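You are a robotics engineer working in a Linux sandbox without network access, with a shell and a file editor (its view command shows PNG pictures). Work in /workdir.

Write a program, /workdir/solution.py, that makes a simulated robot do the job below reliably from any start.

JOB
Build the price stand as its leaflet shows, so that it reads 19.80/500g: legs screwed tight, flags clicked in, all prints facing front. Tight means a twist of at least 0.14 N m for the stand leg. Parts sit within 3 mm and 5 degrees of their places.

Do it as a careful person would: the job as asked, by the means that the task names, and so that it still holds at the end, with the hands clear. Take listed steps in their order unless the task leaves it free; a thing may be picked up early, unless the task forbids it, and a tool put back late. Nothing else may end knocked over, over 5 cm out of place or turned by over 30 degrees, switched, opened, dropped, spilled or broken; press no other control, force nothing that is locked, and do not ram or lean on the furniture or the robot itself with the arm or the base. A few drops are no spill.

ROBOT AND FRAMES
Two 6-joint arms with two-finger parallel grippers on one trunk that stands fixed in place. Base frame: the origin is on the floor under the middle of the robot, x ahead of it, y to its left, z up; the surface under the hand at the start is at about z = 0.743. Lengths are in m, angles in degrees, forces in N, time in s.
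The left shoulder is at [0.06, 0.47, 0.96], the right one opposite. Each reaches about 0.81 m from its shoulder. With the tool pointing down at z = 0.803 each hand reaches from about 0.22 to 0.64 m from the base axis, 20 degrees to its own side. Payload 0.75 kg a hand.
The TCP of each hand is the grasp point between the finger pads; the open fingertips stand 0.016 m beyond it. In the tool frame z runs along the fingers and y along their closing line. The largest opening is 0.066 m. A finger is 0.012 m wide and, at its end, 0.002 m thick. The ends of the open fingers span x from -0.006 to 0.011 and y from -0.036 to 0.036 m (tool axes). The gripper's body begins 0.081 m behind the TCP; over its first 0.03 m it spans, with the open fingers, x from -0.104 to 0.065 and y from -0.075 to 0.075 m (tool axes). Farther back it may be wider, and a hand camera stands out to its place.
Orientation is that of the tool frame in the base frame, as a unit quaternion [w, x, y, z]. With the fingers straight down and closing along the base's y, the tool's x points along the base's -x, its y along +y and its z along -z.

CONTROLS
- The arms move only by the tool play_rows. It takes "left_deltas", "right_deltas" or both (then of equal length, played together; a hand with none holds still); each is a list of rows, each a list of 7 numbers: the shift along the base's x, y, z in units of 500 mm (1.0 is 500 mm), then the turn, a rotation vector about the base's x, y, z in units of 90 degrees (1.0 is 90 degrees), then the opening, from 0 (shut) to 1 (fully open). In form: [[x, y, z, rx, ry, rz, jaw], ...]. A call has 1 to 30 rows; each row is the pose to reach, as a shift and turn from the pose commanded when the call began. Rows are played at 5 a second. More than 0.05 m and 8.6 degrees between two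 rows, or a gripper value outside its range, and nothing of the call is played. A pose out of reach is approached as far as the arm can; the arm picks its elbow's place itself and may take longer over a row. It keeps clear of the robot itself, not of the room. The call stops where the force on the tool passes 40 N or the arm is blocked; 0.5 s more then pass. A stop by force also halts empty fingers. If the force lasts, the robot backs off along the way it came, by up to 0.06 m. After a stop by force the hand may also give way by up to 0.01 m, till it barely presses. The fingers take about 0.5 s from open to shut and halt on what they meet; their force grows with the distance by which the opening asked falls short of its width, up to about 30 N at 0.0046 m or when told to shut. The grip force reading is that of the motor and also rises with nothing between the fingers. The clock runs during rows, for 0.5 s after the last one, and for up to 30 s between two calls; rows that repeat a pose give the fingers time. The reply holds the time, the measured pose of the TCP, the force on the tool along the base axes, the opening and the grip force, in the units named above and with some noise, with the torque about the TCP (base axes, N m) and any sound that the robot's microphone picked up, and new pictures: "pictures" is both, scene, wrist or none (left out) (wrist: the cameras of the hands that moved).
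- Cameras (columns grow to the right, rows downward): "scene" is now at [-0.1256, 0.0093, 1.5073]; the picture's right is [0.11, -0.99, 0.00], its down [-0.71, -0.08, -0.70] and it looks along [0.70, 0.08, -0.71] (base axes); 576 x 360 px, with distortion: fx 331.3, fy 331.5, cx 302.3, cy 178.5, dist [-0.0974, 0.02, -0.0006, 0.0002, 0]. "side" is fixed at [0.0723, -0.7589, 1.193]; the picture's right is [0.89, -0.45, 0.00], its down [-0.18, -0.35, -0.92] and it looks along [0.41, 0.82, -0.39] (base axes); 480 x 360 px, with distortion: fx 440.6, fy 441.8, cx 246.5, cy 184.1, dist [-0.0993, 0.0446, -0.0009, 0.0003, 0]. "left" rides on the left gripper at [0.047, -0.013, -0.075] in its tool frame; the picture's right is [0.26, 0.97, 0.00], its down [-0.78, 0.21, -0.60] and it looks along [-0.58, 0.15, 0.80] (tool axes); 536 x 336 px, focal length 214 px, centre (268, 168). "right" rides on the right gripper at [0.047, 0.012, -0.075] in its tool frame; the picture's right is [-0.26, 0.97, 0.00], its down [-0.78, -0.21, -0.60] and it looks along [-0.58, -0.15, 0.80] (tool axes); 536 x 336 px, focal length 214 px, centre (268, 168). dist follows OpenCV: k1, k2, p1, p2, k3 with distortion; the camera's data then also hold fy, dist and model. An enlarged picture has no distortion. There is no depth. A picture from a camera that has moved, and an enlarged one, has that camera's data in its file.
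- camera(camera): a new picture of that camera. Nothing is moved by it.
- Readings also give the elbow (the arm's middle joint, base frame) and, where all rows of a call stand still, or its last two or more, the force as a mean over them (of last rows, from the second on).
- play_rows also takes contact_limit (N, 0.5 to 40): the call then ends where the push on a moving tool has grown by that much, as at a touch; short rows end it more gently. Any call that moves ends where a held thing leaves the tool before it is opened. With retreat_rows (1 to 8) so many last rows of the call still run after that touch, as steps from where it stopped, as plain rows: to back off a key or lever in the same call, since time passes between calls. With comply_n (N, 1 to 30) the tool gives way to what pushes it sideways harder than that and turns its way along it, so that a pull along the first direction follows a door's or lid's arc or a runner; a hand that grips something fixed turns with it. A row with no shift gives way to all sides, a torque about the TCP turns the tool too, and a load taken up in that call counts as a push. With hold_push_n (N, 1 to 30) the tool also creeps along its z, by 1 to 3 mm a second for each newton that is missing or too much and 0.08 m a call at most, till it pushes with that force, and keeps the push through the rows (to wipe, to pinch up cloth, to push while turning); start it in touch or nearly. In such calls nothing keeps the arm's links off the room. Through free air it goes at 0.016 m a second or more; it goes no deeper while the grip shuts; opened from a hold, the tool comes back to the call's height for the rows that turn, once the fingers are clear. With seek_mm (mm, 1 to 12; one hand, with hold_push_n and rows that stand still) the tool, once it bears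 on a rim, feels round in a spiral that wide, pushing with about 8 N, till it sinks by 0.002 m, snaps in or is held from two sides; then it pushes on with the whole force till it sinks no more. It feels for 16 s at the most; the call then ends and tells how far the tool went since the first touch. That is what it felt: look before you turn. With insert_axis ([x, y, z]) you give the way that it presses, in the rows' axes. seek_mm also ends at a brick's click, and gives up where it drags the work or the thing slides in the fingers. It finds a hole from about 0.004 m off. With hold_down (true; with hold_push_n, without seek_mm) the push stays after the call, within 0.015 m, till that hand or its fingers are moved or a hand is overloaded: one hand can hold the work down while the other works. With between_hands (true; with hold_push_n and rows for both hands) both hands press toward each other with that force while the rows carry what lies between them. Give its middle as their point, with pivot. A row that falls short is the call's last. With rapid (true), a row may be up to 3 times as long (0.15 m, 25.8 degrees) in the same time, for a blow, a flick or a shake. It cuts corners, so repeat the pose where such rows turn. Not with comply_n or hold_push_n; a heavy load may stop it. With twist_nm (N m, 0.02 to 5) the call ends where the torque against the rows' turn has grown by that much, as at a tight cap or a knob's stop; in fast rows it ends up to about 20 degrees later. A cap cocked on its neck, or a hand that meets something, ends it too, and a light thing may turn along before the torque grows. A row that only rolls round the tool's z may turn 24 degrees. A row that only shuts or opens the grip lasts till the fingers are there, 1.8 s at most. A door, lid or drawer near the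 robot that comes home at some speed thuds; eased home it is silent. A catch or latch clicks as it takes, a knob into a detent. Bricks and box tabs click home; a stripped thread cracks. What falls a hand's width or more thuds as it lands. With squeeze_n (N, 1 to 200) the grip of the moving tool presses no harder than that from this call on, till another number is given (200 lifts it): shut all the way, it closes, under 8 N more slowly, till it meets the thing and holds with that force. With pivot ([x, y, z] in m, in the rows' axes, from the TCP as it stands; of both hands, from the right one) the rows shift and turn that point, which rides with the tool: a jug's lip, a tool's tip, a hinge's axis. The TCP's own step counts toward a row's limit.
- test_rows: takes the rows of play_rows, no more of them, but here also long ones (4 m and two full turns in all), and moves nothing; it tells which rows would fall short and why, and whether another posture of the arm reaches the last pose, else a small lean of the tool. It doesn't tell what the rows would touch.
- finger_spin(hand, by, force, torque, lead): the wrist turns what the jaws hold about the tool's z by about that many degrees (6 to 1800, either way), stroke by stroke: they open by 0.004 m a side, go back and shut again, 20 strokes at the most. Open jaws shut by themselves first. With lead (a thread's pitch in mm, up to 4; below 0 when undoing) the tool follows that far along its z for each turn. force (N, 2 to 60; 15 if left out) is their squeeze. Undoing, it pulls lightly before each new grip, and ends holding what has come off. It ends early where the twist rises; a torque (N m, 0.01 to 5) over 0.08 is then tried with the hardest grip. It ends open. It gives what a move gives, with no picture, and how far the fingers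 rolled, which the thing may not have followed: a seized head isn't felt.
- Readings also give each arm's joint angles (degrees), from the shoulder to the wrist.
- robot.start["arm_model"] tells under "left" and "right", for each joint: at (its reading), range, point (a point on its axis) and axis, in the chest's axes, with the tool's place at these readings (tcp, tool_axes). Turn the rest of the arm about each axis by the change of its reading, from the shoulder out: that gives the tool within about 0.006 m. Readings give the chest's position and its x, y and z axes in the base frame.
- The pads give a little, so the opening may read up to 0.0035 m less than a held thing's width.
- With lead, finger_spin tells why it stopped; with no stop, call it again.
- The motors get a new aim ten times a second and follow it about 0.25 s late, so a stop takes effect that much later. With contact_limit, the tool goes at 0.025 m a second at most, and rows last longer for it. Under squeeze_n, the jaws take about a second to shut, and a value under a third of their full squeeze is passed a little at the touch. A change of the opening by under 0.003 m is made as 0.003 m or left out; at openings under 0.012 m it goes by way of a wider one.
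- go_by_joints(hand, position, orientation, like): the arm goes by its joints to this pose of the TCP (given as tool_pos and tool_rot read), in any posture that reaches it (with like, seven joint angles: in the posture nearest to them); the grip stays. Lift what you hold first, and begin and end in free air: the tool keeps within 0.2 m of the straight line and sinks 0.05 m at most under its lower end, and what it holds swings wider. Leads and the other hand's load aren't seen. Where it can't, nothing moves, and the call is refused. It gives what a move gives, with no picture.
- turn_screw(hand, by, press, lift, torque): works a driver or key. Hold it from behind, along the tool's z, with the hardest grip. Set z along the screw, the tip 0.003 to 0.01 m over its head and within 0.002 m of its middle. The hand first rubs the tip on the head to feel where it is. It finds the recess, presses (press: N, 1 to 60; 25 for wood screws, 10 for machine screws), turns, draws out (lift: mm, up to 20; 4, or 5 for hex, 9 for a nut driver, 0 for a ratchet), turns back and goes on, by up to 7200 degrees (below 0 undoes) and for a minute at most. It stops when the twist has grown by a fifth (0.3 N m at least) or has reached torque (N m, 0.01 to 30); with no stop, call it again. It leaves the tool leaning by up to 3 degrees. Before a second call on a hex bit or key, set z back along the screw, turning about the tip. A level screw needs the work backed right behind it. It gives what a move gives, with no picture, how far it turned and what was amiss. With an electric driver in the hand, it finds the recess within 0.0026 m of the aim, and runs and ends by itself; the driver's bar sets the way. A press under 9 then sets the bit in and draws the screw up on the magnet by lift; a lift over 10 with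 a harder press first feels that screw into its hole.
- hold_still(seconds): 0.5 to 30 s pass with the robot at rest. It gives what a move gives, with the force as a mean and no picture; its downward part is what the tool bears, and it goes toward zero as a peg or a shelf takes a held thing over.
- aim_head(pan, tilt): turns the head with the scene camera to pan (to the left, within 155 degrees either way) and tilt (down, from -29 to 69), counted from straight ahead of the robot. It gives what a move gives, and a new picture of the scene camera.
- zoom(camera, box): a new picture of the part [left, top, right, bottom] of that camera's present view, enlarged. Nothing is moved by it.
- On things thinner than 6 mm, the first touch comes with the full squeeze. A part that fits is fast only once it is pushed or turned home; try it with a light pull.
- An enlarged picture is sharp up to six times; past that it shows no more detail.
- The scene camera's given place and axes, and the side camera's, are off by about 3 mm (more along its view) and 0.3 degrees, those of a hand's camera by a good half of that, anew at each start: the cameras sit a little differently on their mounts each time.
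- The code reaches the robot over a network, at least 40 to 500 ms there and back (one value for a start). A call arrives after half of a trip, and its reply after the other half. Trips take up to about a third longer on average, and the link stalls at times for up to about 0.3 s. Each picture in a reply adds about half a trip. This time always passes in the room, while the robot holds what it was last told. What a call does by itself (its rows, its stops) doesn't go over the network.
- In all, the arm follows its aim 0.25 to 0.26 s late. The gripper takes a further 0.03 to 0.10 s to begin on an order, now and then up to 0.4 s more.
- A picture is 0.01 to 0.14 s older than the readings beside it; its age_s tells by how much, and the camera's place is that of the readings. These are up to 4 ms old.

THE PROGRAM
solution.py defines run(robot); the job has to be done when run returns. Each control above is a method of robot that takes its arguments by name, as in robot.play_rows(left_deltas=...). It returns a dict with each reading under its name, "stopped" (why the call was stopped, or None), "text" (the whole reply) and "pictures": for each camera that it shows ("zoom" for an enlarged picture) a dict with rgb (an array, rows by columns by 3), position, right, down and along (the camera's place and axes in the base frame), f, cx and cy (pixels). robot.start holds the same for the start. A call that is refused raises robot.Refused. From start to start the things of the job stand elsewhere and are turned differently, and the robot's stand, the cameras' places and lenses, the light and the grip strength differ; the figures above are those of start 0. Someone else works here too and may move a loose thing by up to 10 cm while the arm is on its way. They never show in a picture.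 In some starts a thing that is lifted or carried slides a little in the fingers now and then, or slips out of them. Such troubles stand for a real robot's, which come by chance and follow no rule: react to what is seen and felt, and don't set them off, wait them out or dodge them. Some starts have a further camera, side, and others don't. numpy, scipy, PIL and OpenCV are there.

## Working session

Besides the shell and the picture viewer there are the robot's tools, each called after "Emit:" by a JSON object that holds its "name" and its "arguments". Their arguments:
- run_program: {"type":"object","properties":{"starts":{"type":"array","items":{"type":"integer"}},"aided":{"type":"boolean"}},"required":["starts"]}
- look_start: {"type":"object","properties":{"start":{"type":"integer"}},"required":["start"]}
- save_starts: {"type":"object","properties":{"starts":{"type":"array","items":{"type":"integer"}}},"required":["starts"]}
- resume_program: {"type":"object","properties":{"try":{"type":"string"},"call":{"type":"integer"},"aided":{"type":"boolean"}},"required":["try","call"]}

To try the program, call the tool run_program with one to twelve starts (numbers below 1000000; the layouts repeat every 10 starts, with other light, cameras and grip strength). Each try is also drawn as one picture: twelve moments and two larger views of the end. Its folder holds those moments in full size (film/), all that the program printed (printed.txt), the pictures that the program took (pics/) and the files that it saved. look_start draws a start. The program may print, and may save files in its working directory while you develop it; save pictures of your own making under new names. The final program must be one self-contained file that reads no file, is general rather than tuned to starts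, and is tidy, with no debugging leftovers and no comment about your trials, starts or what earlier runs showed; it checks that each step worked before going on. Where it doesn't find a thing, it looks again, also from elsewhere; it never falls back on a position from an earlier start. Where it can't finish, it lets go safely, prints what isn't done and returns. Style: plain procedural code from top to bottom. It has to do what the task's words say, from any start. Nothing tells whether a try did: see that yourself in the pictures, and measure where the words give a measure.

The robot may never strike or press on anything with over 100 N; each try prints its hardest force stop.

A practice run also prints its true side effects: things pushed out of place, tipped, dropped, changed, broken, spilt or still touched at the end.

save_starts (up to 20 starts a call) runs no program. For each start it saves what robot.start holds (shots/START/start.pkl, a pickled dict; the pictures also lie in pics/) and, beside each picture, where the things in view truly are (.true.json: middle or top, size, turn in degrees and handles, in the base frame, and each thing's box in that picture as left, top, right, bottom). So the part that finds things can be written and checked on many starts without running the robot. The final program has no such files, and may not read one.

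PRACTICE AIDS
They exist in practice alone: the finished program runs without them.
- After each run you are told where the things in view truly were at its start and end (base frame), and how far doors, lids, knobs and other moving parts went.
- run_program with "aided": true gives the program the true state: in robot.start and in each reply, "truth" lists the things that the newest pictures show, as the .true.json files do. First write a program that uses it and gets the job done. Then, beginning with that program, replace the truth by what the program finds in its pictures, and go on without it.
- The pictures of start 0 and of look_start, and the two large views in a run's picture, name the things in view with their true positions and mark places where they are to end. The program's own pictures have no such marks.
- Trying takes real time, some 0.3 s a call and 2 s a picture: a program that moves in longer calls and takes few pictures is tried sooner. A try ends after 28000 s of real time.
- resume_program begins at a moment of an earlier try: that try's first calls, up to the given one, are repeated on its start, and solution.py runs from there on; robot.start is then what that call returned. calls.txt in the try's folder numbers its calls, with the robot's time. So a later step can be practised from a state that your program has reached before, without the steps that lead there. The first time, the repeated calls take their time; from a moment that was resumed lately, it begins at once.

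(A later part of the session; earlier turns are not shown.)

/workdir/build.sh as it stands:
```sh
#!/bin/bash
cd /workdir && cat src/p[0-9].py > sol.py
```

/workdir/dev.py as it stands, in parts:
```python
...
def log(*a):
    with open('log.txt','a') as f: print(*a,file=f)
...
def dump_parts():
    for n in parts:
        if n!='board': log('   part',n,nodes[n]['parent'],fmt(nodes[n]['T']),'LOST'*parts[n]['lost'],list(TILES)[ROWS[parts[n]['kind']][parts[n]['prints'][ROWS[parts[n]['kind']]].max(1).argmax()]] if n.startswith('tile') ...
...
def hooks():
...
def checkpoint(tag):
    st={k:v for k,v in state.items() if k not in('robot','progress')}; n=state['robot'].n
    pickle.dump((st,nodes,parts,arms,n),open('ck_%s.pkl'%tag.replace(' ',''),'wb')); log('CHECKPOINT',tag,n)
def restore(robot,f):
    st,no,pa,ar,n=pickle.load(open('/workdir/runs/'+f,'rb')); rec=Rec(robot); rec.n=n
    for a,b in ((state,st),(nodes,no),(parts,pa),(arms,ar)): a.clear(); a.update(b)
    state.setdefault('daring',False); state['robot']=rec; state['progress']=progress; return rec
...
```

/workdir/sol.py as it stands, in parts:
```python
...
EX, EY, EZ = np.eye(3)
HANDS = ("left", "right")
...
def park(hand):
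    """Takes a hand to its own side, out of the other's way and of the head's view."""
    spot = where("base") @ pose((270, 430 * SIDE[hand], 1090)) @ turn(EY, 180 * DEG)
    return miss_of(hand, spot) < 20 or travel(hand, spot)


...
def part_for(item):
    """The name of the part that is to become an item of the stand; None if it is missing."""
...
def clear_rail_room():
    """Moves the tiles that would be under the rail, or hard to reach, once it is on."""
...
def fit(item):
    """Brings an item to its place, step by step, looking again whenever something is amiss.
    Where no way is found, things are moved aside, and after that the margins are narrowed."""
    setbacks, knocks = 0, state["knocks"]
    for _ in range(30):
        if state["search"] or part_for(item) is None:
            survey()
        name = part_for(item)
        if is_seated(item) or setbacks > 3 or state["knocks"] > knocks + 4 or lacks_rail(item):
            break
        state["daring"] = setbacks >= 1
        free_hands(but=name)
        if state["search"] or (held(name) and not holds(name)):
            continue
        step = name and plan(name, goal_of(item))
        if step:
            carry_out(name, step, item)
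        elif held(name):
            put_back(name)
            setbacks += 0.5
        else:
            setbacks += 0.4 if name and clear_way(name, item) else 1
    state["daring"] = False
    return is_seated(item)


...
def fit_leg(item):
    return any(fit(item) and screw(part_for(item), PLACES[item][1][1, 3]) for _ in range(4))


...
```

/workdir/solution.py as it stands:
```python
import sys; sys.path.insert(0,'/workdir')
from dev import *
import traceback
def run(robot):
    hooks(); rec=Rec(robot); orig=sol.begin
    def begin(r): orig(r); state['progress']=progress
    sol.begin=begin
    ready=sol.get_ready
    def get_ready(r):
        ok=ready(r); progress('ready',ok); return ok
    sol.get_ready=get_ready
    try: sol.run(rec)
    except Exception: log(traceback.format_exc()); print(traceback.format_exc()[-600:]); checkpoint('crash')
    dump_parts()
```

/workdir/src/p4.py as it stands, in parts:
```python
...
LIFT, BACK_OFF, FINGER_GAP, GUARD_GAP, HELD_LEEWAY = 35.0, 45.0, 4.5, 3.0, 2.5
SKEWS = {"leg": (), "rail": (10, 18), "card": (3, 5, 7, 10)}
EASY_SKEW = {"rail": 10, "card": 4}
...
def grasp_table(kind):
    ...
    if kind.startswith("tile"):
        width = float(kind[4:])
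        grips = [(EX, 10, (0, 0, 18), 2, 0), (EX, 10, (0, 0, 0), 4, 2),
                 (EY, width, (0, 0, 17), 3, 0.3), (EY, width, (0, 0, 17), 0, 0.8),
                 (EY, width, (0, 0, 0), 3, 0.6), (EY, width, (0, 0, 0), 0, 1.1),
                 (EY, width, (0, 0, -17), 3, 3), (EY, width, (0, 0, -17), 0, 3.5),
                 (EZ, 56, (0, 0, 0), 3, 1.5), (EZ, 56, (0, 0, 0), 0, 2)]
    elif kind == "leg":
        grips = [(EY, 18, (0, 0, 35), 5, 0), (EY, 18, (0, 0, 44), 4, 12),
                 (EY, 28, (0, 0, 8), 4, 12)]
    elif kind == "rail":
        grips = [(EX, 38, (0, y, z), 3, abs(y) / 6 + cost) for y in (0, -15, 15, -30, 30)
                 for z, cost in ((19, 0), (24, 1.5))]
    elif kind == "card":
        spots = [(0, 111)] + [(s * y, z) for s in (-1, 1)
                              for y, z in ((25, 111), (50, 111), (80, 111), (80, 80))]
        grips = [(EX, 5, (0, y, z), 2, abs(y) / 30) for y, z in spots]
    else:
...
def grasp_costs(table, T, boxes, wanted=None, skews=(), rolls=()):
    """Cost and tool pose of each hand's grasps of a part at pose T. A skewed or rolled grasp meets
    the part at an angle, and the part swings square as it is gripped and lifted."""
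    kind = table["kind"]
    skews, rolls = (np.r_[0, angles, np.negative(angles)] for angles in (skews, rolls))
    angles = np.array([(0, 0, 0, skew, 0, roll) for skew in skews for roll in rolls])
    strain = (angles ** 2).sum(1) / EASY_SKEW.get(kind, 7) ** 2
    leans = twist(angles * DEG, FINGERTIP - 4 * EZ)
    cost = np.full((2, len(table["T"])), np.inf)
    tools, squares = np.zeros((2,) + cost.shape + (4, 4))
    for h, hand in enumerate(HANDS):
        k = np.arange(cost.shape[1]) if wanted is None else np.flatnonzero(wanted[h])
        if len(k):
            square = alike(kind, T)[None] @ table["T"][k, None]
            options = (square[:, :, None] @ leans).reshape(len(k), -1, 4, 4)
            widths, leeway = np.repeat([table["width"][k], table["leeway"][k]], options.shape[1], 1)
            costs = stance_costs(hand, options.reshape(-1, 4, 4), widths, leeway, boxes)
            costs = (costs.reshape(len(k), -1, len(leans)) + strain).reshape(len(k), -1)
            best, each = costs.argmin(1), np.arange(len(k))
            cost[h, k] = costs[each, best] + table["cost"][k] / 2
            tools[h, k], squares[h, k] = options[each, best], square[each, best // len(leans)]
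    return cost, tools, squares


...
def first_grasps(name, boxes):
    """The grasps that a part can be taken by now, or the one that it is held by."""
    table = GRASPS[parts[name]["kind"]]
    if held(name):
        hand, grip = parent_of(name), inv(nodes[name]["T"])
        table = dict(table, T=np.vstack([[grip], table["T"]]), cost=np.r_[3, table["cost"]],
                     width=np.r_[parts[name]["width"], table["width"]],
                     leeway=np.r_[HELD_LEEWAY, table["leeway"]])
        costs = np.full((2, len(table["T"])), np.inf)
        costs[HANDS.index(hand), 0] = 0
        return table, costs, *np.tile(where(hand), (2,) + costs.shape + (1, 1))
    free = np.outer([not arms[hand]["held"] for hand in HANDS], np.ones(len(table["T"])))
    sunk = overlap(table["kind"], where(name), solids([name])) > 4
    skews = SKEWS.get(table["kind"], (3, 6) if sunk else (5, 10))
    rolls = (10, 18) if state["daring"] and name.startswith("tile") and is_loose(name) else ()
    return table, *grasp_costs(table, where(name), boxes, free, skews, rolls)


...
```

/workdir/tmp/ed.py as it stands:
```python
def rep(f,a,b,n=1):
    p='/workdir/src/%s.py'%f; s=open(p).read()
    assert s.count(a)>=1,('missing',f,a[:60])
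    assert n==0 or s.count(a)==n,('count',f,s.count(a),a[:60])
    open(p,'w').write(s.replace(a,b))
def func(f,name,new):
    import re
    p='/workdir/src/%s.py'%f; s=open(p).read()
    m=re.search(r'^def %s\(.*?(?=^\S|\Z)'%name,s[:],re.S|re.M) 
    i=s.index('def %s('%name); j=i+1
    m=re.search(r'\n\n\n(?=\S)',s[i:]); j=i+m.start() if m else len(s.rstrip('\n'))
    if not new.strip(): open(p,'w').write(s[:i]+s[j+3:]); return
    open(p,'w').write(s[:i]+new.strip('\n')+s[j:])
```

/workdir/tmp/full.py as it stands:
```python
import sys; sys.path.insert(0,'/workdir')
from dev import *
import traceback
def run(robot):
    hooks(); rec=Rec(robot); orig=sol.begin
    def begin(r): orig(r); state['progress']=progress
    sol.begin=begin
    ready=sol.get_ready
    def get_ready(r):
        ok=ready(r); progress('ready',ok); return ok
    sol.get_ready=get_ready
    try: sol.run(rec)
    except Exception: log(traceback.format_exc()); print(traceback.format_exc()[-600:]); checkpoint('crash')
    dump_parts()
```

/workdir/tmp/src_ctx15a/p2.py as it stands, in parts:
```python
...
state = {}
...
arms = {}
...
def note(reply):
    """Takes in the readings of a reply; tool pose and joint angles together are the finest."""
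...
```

```bash
cd /workdir/tmp; cat > e.py <<'EOF'
from ed import *
rep('p4','''        grips = [(EY, 18, (0, 0, 35), 5, 0), (EY, 18, (0, 0, 44), 4, 12),
                 (EY, 28, (0, 0, 8), 4, 12)]''','''        grips = [(EY, 18, (0, 0, 35), 5, 0), (EY, 18, (0, 0, 43), 4, LAST_RESORT),
                 (EY, 28, (0, 0, 8), 4, LAST_RESORT)]''')
rep('p4','''SKEWS = {"leg"''','''LAST_RESORT = 12
SKEWS = {"leg"''')
rep('p4','''    free = np.outer([not arms[hand]["held"] for hand in HANDS], np.ones(len(table["T"])))
''','''    usable = (table["cost"] < LAST_RESORT) | state["daring"]
    free = np.outer([not arms[hand]["held"] for hand in HANDS], usable)
''')
EOF
python3 e.py; cd ..; ./build.sh; (timeout 560 ./py tmp/logic.py 32 35 > tmp/o1.txt 2>&1 & sleep 3; timeout 560 ./py tmp/logic.py 34 38 > tmp/o2.txt 2>&1; wait); cat tmp/o1.txt tmp/o2.txt; for s in 32 34 35 38; do echo $s $(grep -o "grip leg.*width=[0-9]* cost=[0-9.]*\|grip rail.*width=[0-9]* cost=[0-9.]*" tmp/w/$s/log.txt | sed 's/{.*width=//; s/grip //' | tr '\n' ';'); done
cat > tmp/x11.py <<'EOF'
import sys; sys.path.insert(0,'/workdir')
from dev import *
import traceback
def run(robot):
    hooks(); rec=restore(robot,'054_start267/ck_leftleg.pkl'); sol.note(robot.start)
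    try:
        for item in ('left leg','right leg'): print(item,sol.fit_leg(item))
        sol.clear_rail_room(); print('rail',sol.fit('rail'))
        for h in HANDS: sol.park(h)
    except Exception: log(traceback.format_exc()); print(traceback.format_exc()[-600:]); checkpoint('crash')
    dump_parts()
EOF
cp tmp/x11.py solution.py; tail -3 runs/054_start267/calls.txt; grep -n "def note" -A22 src/p2.py | head -60
```

```text
32 l l w0.2 w0.3 leftl r r r r r r r r r r r r r r r r r r r r r r r r r r r r r r r r r r r r r r r r r r r r r r r r r r r r r r r r r r r r right!! ['right leg', 'rail', 'yuan', 'one', 'nine', 'point', 'eight', 'zero', 'weight', 'card', 'star', 'round'] 233s
35 r l r w0.2 w0.3 leftl r w0.2 w0.3 right r r rail r yuan l l one r r r nine r point r eight r zero l r weigh r card l G3/14 star r G3/30 round l r click S strai [] 46s
34 l w0.2 w0.3 leftl l r r r r r r r r r r r r r r r r r r r r r r r r r r r r r r r r r r r r r r r r r r r r r r r r r r r r r r r r r r r r right!! ['right leg', 'rail', 'yuan', 'one', 'nine', 'point', 'eight', 'zero', 'weight', 'card', 'star', 'round'] 222s
38 r l l w0.2 w0.3 leftl r w0.2 w0.3 right l l rail r l yuan l one l nine r l point l eight r r r zero l weigh l card l G3/14 star r G3/28 round l r click S strai [] 43s
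32 leg 1 18 cost=9.86;leg 1 18 cost=4.19;leg 0 18 cost=27.70;leg 0 18 cost=27.78;leg 0 18 cost=27.78;leg 0 18 cost=27.78;leg 0 18 cost=27.79;leg 0 18 cost=27.79;leg 0 18 cost=27.79;leg 0 18 cost=27.79;leg 0 18 cost=27.80;leg 0 18 cost=27.80;leg 0 18 cost=27.80;leg 0 18 cost=27.80;leg 0 18 cost=27.80;leg 0 18 cost=27.81;leg 0 18 cost=27.81;leg 0 18 cost=27.81;leg 0 18 cost=27.81;leg 0 18 cost=27.81;leg 0 18 cost=27.81;leg 0 18 cost=27.82;leg 0 18 cost=27.82;leg 0 18 cost=27.82;leg 0 18 cost=27.82;leg 0 18 cost=27.82;leg 0 18 cost=27.82;leg 0 18 cost=27.82;leg 0 18 cost=27.83;leg 0 18 cost=27.83;leg 0 18 cost=27.83;leg 0 18 cost=27.83;leg 0 18 cost=27.83;leg 0 18 cost=27.83;leg 0 18 cost=27.83;leg 0 18 cost=27.84;leg 0 18 cost=27.84;leg 0 18 cost=27.84;leg 0 18 cost=27.84;leg 0 18 cost=27.84;leg 0 18 cost=27.84;leg 0 18 cost=27.84;leg 0 18 cost=27.84;leg 0 18 cost=27.85;leg 0 18 cost=27.85;leg 0 18 cost=27.85;leg 0 18 cost=27.85;leg 0 18 cost=27.85;leg 0 18 cost=27.85;leg 0 18 cost=27.85;leg 0 18 cost=27.85;leg 0 18 cost=27.86;leg 0 18 cost=27.86;leg 0 18 cost=27.86;leg 0 18 cost=27.86;leg 0 18 cost=27.86;leg 0 18 cost=27.86;leg 0 18 cost=27.86;leg 0 18 cost=27.86;leg 0 18 cost=27.87;leg 0 18 cost=27.87;leg 0 18 cost=27.87;
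34 leg 1 18 cost=0.00;leg 0 18 cost=28.73;leg 0 18 cost=28.39;leg 0 18 cost=28.40;leg 0 18 cost=28.40;leg 0 18 cost=28.40;leg 0 18 cost=28.40;leg 0 18 cost=28.40;leg 0 18 cost=28.40;leg 0 18 cost=28.40;leg 0 18 cost=28.40;leg 0 18 cost=28.40;leg 0 18 cost=28.41;leg 0 18 cost=28.41;leg 0 18 cost=28.41;leg 0 18 cost=28.41;leg 0 18 cost=28.41;leg 0 18 cost=28.41;leg 0 18 cost=28.41;leg 0 18 cost=28.41;leg 0 18 cost=28.41;leg 0 18 cost=28.41;leg 0 18 cost=28.41;leg 0 18 cost=28.41;leg 0 18 cost=28.41;leg 0 18 cost=28.42;leg 0 18 cost=28.42;leg 0 18 cost=28.42;leg 0 18 cost=28.42;leg 0 18 cost=28.42;leg 0 18 cost=28.42;leg 0 18 cost=28.42;leg 0 18 cost=28.42;leg 0 18 cost=28.42;leg 0 18 cost=28.42;leg 0 18 cost=28.42;leg 0 18 cost=28.42;leg 0 18 cost=28.42;leg 0 18 cost=28.42;leg 0 18 cost=28.42;leg 0 18 cost=28.42;leg 0 18 cost=28.42;leg 0 18 cost=28.43;leg 0 18 cost=28.43;leg 0 18 cost=28.43;leg 0 18 cost=28.43;leg 0 18 cost=28.43;leg 0 18 cost=28.43;leg 0 18 cost=28.43;leg 0 18 cost=28.43;leg 0 18 cost=28.43;leg 0 18 cost=28.43;leg 0 18 cost=28.43;leg 0 18 cost=28.43;leg 0 18 cost=28.43;leg 0 18 cost=28.43;leg 0 18 cost=28.43;leg 0 18 cost=28.43;leg 0 18 cost=28.43;leg 0 18 cost=28.43;leg 0 18 cost=28.43;
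35 leg 0 18 cost=9.69;leg 0 18 cost=3.14;leg 1 18 cost=0.00;rail 38 cost=3.39;
38 leg 0 18 cost=9.08;leg 0 18 cost=3.01;leg 1 18 cost=0.67;rail 38 cost=9.83;rail 38 cost=0.63;
68 94.4 s zoom
69 94.7 s zoom
70 104.1 s zoom
167:def note_joints(hand, q):
168-    """Takes new joint readings; what was learnt about their noise fades as the hand moves."""
169-    arm, frames = arms[hand], links(hand, q)
170-    if "q" in arm:
171-        moved = np.abs(q - arm["q"]).max() / DEG
172-        keep = np.exp(-moved / 5) * (1 - 0.2 * min(moved / 0.2, 1))
173-        node, cov = nodes[hand], state["cov"]
174-        node["T"] = twist(keep * between(np.eye(4), node["T"], np.zeros(3)))
175-        cov[node["at"]] *= keep
176-        cov[:, node["at"]] *= keep
177-        cov[node["at"], node["at"]] += np.diag((1 - keep ** 2) * READING_NOISE ** 2)
178-        at = nodes[hand + " joints"]["at"]
179-        cov[at, at] += np.eye(6) * moved * (0.002 * DEG) ** 2
180-    arm.update(q=q, bent=q + FLEX * weight_torques(hand, frames))
181-
182-
183-def read_pose(reply, hand):
184-    R = Rotation.from_quat(np.roll(reply[hand + "_tool_rot"], -1)).as_matrix()
185-    return pose(1000 * np.array(reply[hand + "_tool_pos"]), R)
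186-
187-
188:def note(reply):
189-    """Takes in the readings of a reply; tool pose and joint angles together are the finest."""
190-    state["reply"] = reply
191-    state["snaps"] += reply.get("text", "").count("snap")
192-    for hand in HANDS:
193-        q = np.radians(np.delete(reply[hand + "_joint angles"], 2))
194-        frames, T = links(hand, q), read_pose(reply, hand)
195-        weights = 0.0006 / np.repeat([0.12, 0.0007], 3)
196-        J = weights[:, None] * adjoint(pose(-T[:3, 3])) @ jacobian(hand, frames)
197-        miss = weights * between(frames[6], T, T[:3, 3])
198-        note_joints(hand, q + np.linalg.solve(J.T @ J + np.eye(6), J.T @ miss))
199-        arms[hand]["opening"] = 1000 * reply[hand + "_gripper_width"]
200-    return reply
201-
202-
203-def camera_pose(picture):
204-    R = Rotation.from_matrix(np.c_[picture["right"], picture["down"], picture["along"]])
205-    return pose(1000 * np.array(picture["position"]), R.as_matrix())
206-
207-
208-def begin(robot):
209-    """Sets the filter up from the first readings, with the board's place still open."""
210-    for table in (state, nodes, parts, arms):
--
232:def note_fixed_camera(name, picture):
233-    state["lens"][name] = picture
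234-    add_node(name, "base", camera_pose(picture))
235-    loosen(name, LOOSE * np.array([3.5, 3.5, 6, 0.35, 0.35, 0.35]), where(name))
236-
237-
238-# ---------------------------------------------------------------------------- solids
239-
240-def placed_boxes(T, boxes):
241-    """Boxes as their inverse poses and half sizes."""
242-    low, high = boxes[:, ::2], boxes[:, 1::2]
243-    return list(zip(inv(T @ pose((low + high) / 2)), (high - low) / 2))
244-
245-
246-def solids(without=()):
```

```bash
cd /workdir/tmp; cat > e.py <<'EOF'
from ed import *
rep('p4','''    usable = (table["cost"] < LAST_RESORT) | state["daring"]
    free = np.outer([not arms[hand]["held"] for hand in HANDS], usable)
''','''    free = np.outer([not arms[hand]["held"] for hand in HANDS], np.ones(len(table["T"]), bool))
''')
rep('p4','''    tools, squares = np.zeros((2,) + cost.shape + (4, 4))
    for h, hand in enumerate(HANDS):
        k = np.arange(cost.shape[1]) if wanted is None else np.flatnonzero(wanted[h])
''','''    tools, squares = np.zeros((2,) + cost.shape + (4, 4))
    usable = (table["cost"] < LAST_RESORT) | state["daring"]
    for h, hand in enumerate(HANDS):
        k = np.flatnonzero(usable if wanted is None else usable & wanted[h])
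''')
rep('p7','''    for _ in range(30):
        if state["search"] or part_for(item) is None:''','''    for steps in range(30):
        if state["search"] or part_for(item) is None:''')
rep('p7','''state["daring"] = setbacks >= 1
''','''state["daring"] = setbacks >= 1 or steps > 14
''')
EOF
python3 e.py; cd ..; ./build.sh; (timeout 560 ./py tmp/logic.py 32 35 31 33 39 > tmp/o1.txt 2>&1 & sleep 3; timeout 560 ./py tmp/logic.py 34 38 30 36 37 > tmp/o2.txt 2>&1; wait); cat tmp/o1.txt tmp/o2.txt; for s in 32 34 35 38; do echo $s $(grep -o "grip leg.*width=[0-9]* cost=[0-9.]*\|grip rail.*width=[0-9]* cost=[0-9.]*" tmp/w/$s/log.txt | sed 's/{.*width=//; s/grip //' | tr '\n' ';' | cut -c1-300); done
```

```text
32 l l w0.2 w0.3 leftl r r w0.2 w0.3 right l rail r l yuan l one r nine r point l l eight r zero l weigh l card l G3/14 star r G3/28 round l r click S strai [] 29s
35 r l r w0.2 w0.3 leftl r w0.2 w0.3 right r r rail r yuan l l one r r r nine r point r eight r zero l r weigh r card l G3/14 star r G3/30 round l r click S strai [] 44s
31 l l w0.2 w0.3 leftl r r w0.2 w0.3 right r rail r l yuan r l l l l one r nine r point l eight r zero l weigh r card l G3/14 star r G3/28 round l r click S strai [] 63s
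33 l w0.2 w0.3 leftl r w0.2 w0.3 right r rail r r yuan l one r nine r point r l l l eight r r r r zero l weigh r card l G3/14 star r G3/28 round l r click S strai [] 90s
39 l w0.2 w0.3 leftl r w0.2 w0.3 right l rail l yuan l one r nine r l point l eight r zero l weigh l card l G3/14 star r G3/28 round l r click S strai [] 17s
34 l w0.2 w0.3 leftl l l r r w0.2 w0.3 right l rail l yuan l one r r l nine r l point l eight l zero l weigh l card l G3/14 star r G3/28 round l r click S strai [] 50s
38 r l l w0.2 w0.3 leftl r w0.2 w0.3 right l l rail r l yuan l one l nine r l point l eight r r r zero l weigh l card l G3/14 star r G3/28 round l r click S strai [] 39s
30 l l w0.2 w0.3 leftl r w0.2 w0.3 right r rail r r r yuan r one r nine r point l r eight l r r zero l weigh r card l G3/14 star r G3/28 round l r click S strai [] 38s
36 l w0.2 w0.3 leftl r w0.2 w0.3 right r rail r r yuan l one l nine r point l eight r r r zero l weigh r card l G3/14 star r G3/28 round l r click S strai [] 34s
37 l w0.2 w0.3 leftl r w0.2 w0.3 right r rail r yuan l one r nine r point l l eight r zero l r weigh r card l G3/14 star r G3/32 round l r click S strai [] 22s
32 leg 1 18 cost=9.86;leg 1 18 cost=4.19;leg 0 18 cost=2.69;rail 38 cost=3.75;
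34 leg 1 18 cost=0.00;leg 0 18 cost=9.26;leg 0 18 cost=2.43;rail 38 cost=3.42;
35 leg 0 18 cost=9.69;leg 0 18 cost=3.14;leg 1 18 cost=0.00;rail 38 cost=3.39;
38 leg 0 18 cost=9.08;leg 0 18 cost=3.01;leg 1 18 cost=0.67;rail 38 cost=9.83;rail 38 cost=0.63;
```

Emit:
{"name": "resume_program", "arguments": {"try": "054_start267", "call": 70}}

```text
start 267: the program ran to its end; ended at 711 s after 410 calls; force stops 0; side effects: none; picture: runs/055_start267/film.png
truly, at the start (base frame, m): tile rail middle [0.561, -0.051, 0.769], turned -91.0 degrees; yuan tile middle [0.475, -0.328, 0.771], turned 34.0 degrees; number one tile middle [0.612, 0.135, 0.78], turned 32.0 degrees; number nine tile middle [0.348, -0.069, 0.779], turned 88.0 degrees; point tile middle [0.621, -0.265, 0.781], turned -90.0 degrees; number eight tile middle [0.5, 0.132, 0.779], turned -10.0 degrees; number zero tile middle [0.588, -0.336, 0.771], turned 17.0 degrees; weight tile middle [0.505, 0.185, 0.78], turned -90.0 degrees; red name card middle [0.645, -0.04, 0.815], turned -90.0 degrees; stand leg middle [0.393, 0.122, 0.762], turned 94.0 degrees; stand leg middle [0.405, -0.195, 0.783], turned -90.0 degrees; orange star flag middle [0.38, 0.02, 0.833], turned -90.0 degrees; green round flag middle [0.38, -0.1, 0.831], turned -90.0 degrees; number five tile middle [0.389, -0.265, 0.78], turned -90.0 degrees; clear divider middle [0.44, -0.41, 0.79], turned 0.0 degrees; number three tile middle [0.447, 0.185, 0.78], turned -90.0 degrees
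truly, at the end (base frame, m): tile rail middle [0.475, -0.037, 0.83], turned -90.0 degrees; yuan tile middle [0.475, -0.328, 0.771], turned 34.0 degrees; number one tile middle [0.612, 0.136, 0.78], turned 32.0 degrees; number nine tile middle [0.348, -0.068, 0.779], turned 89.0 degrees; point tile middle [0.621, -0.263, 0.781], turned -90.0 degrees; number eight tile middle [0.498, 0.133, 0.779], turned -11.0 degrees; number zero tile middle [0.588, -0.336, 0.771], turned 17.0 degrees; weight tile middle [0.503, 0.186, 0.78], turned -90.0 degrees; red name card middle [0.644, -0.039, 0.815], turned -90.0 degrees; stand leg middle [0.475, 0.043, 0.795], turned 145.0 degrees; stand leg middle [0.475, -0.117, 0.795], turned -116.0 degrees; orange star flag middle [0.379, 0.021, 0.833], turned -90.0 degrees; green round flag middle [0.38, -0.099, 0.831], turned -90.0 degrees; clear divider middle [0.44, -0.41, 0.79], turned 0.0 degrees; clear divider middle [0.44, -0.448, 0.79], turned 0.0 degrees; clear divider middle [0.44, -0.486, 0.79], turned 0.0 degrees
left leg True
right leg True
rail True
```

```bash
cd /workdir; grep -v "look\|part " runs/055_start267/log.txt | cut -c1-190 | head -70
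```

```text
# 70 t=104 fit left leg
## 70 t=104 plan leg 0 [-24.7  80.1  17.5   0.    0.    0. ]
## 70 plan -> None cpu 0
## 70 t=104 clear_way leg 0 left leg
### 70 t=104 plan leg 0 [-24.7  80.1  17.5   0.    0.    0. ] [star rail tile30 4 tile30 5]
### 70 plan -> None cpu 0
## 70 clear_way -> False cpu 0
## 70 t=104 plan leg 0 [-24.7  80.1  17.5   0.    0.    0. ]
## 70 plan -> {hand=left tool=[-100.3  102.2   25.3   98.4  105.   -38.7] width=28 cost=36.45 target=[-60.  180.   13.9  74.1  74.1 -66. ] final=False} cpu 2
## 70 t=104 grip leg 0 {hand=left tool=[-100.3  102.2   25.3   98.4  105.   -38.7] width=28 cost=36.45 target=[-60.  180.   13.9  74.1  74.1 -66. ] final=False} <function carry_out.<locals>.
  move 71 left 16 miss [-2.7 -0.5  0.3] open 37.1  trim [0. 0. 0.] 
  move 76 left 1 miss [0.4 0.1 0.9] open 37.1  trim [ 1.7  0.3 -0.3] 
  move 79 left 5 miss [-0.   0.1 -0.9] open 37.1  trim [ 0.7 -0.1 -0.6] 
  move 82 left 3 miss [ 0.2  1.1 -0.4] open 37.1  trim [ 0.5 -0.4  0.3] 
## 85 grip -> True cpu 2
## 85 t=121 way_out leg 0
## 85 way_out -> [0. 0. 0.] cpu 0
  move 86 left 6 miss [ 0.2  0.6 -1.8] open 25.2 [-98.3 103.7  48.8  71.3  75.9 -64. ] inhand [  6.3   0.    6.3   0.1 -40.   -0.2] trim [ 0.5 -0.4  0.3] 
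## 88 t=124 plan leg 0 [-24.6  80.1  17.5   0.    0.    0. ]
## 88 plan -> {hand=left tool=[-99.1 103.6  56.9  98.5 104.7 -39.5] width=28 cost=25.44 target=[-60.  180.   13.9  74.1  74.1 -66. ] final=False} cpu 2
## 88 t=124 put leg 0 board [-60.  180.   13.9  74.1  74.1 -66. ] 0
  move 89 left 7 miss [-2.1  1.1 -0.8] open 24.9 [-62.3 181.2  33.   74.2  74.4 -66.1] inhand [  6.2  -0.2   6.5   0.9 -40.8   0.9] trim [0. 0. 0.] 
  move 94 left 4 miss [-1.   1.4 -0.4] open 24.9 [-59.8 180.7  16.9  73.8  74.4 -66.1] inhand [  6.1  -0.1   6.7   1.1 -41.3   0.5] trim [ 1.2 -0.6  0.3] 
  move 97 left 2 miss [0.3 0.3 3. ] open 25.2 [-58.5 179.1  15.3  74.2  73.4 -65.9] inhand [  6.2  -0.1   6.7   1.1 -41.6   0.7] trim [ 1.  -0.9  0.1] 
### 99 t=136 let_go leg 0 board [-60.  180.   13.9  74.1  74.1 -66. ] False
  move 102 left 6 miss [ 0.9 -0.8  0.1] open 37.1  trim [ 1.  -0.9  0.1] 
### 104 let_go -> None cpu 1
## 104 put -> True cpu 2
## 104 t=141 plan leg 0 [-24.7  80.1  17.5   0.    0.    0. ]
## 104 plan -> {hand=left tool=[-57.6 143.   21.5 125.  126.   -3.8] width=18 cost=18.41 target=[-81.2 128.8  13.9 -37.7  91.1  33.6] final=False} cpu 2
## 104 t=141 grip leg 0 {hand=left tool=[-57.6 143.   21.5 125.  126.   -3.8] width=18 cost=18.41 target=[-81.2 128.8  13.9 -37.7  91.1  33.6] final=False} <function carry_out.<locals>.<lamb
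  move 105 left 14 miss [ 0.8 -0.4 -1.1] open 27.0  trim [0. 0. 0.] 
  move 110 left 5 miss [-0.9 -1.   1.3] open 27.0  trim [-0.4  0.3  0.9] 
  move 113 left 3 miss [ 0.7 -1.9  0.7] open 27.0  trim [ 0.5  0.9 -0.1] 
  move 116 left 1 miss [ 0.6 -0.7  0.1] open 27.0  trim [-0.2  1.6 -0.2] 
## 119 grip -> True cpu 2
## 119 t=158 way_out leg 0
## 119 way_out -> [0. 0. 0.] cpu 0
  move 120 left 6 miss [ 2.  -0.3 -1.8] open 16.5 [-55.1 181.3  47.7  73.6  74.6 -65.5] inhand [ 36.    0.    4.3  -0.  -80.    0. ] trim [-0.2  1.6 -0.2] 
## 122 t=161 plan leg 0 [-24.7  80.1  17.5   0.    0.    0. ]
## 122 plan -> {hand=left tool=[-54.9 145.1  53.7 125.  126.3  -3.9] width=18 cost=19.72 target=[-81.2 128.8  13.9 -37.7  91.1  33.6] final=False} cpu 2
## 122 t=161 put leg 0 board [-81.2 128.8  13.9 -37.7  91.1  33.6] 0
  move 124 left 28 miss [-0.  -0.3  1.2] open 16.5 [-81.2 128.8  35.  -37.4  91.1  33.8] inhand [ 36.1  -0.2   4.4  -0.1 -79.8   0.2] trim [0. 0. 0.] 
  move 129 left 4 miss [ 1.1  0.3 -1. ] open 16.5 [-80.3 129.4  15.2 -37.7  91.1  33.5] inhand [ 36.1  -0.3   4.8  -0.1 -80.3  -0. ] trim [-0.4  0.5 -0.6] 
  move 132 left 2 miss [ 1.3 -0.2  2.3] open 16.5 [-80.7 128.5  14.6 -37.9  90.9  33.4] inhand [ 36.   -0.3   4.9  -0.1 -80.3  -0.1] trim [-0.7 -0.2  0.3] 
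### 134 t=177 let_go leg 0 board [-81.2 128.8  13.9 -37.7  91.1  33.6] False
  move 137 left 6 miss [-0.   0.8 -0.4] open 27.3  trim [-0.7 -0.2  0.3] 
### 139 let_go -> None cpu 0
## 139 put -> True cpu 1
## 139 t=182 plan leg 0 [-24.7  80.1  17.5   0.    0.    0. ]
## 139 plan -> {hand=left tool=[ -52.9  157.8   19.8   63.5 -151.6    9.3] width=18 cost=13.12 target=[-135.   110.    13.9  -74.1   74.1   66. ] final=False} cpu 1
## 139 t=182 grip leg 0 {hand=left tool=[ -52.9  157.8   19.8   63.5 -151.6    9.3] width=18 cost=13.12 target=[-135.   110.    13.9  -74.1   74.1   66. ] final=False} <function carry_out.<l
  move 140 left 3 miss [1.1 0.7 1.1] open 27.3  trim [0. 0. 0.] 
  move 145 left 5 miss [-1.4 -0.1 -1.3] open 27.3  trim [-0.5 -0.4 -0.6] 
  move 148 left 3 miss [-0.9 -0.1 -0.2] open 27.3  trim [ 0.7 -0.2  0.7] 
## 151 grip -> True cpu 1
## 151 t=193 way_out leg 0
## 151 way_out -> [0. 0. 0.] cpu 0
  move 152 left 6 miss [ 0.   0.7 -0.9] open 16.5 [-80.2 129.7  49.3 -38.3  90.6  34.3] inhand [  36.3   -0.    17.4    0.  -100.    -0. ] trim [ 0.7 -0.2  0.7] 
## 154 t=196 plan leg 0 [-24.7  80.1  17.5   0.    0.    0. ]
## 154 plan -> {hand=left tool=[ -53.   158.1   55.8   64.1 -151.9    9.1] width=18 cost=10.85 target=[-135.   110.    13.9  -74.1   74.1   66. ] final=False} cpu 1
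## 154 t=196 put leg 0 board [-135.   110.    13.9  -74.1   74.1   66. ] 0
  move 155 left 12 miss [-1.9  1.4  0. ] open 16.5 [-137.   111.7   33.6  -73.7   74.3   66.5] inhand [  36.5    0.1   17.2    0.1 -100.     0.5] trim [0. 0. 0.] 
  move 159 left 4 miss [-1.4  1.2 -1.7] open 16.5 [-135.5  110.4   15.1  -73.9   74.1   66.1] inhand [ 36.6  -0.   17.   -0.  -99.8   0.6] trim [ 0.9 -0.8 -0.1] 
  move 162 left 2 miss [-0.6  0.3  2.5] open 16.5 [-134.4  109.3   15.6  -74.6   74.1   65.8] inhand [ 36.6  -0.   16.9  -0.  -99.6   0.6] trim [ 1.6 -1.2  1. ] 
### 164 t=207 let_go leg 0 board [-135.   110.    13.9  -74.1   74.1   66. ] False
  move 167 left 6 miss [-0.1 -0.2  0.3] open 27.5  trim [ 1.6 -1.2  1. ] 
### 169 let_go -> None cpu 0
## 169 put -> True cpu 1
## 169 t=212 plan leg 0 [-24.7  80.2  17.5   0.    0.    0. ]
```

```bash
cd /workdir; ./build.sh; awk 'length>100' sol.py; cp tmp/full.py solution.py; cat tmp/sum.sh
```

```text
#!/bin/bash
for d in runs/$1_*; do f=$d/log.txt; echo "== $d: $(grep -i 'built\|Not done' $f | tail -1) twist $(grep '>> twist' $f | cut -c9- | tr '\n' ' ') snaps $(grep -c 'snap' $f)"; grep -E 'FAILED|TEXT.*(left the|thud|force on|blocked|crack)|^#+ [0-9]+ t=[0-9]+ (lose|put_back|clear_way)' $f | cut -c1-140; done
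```

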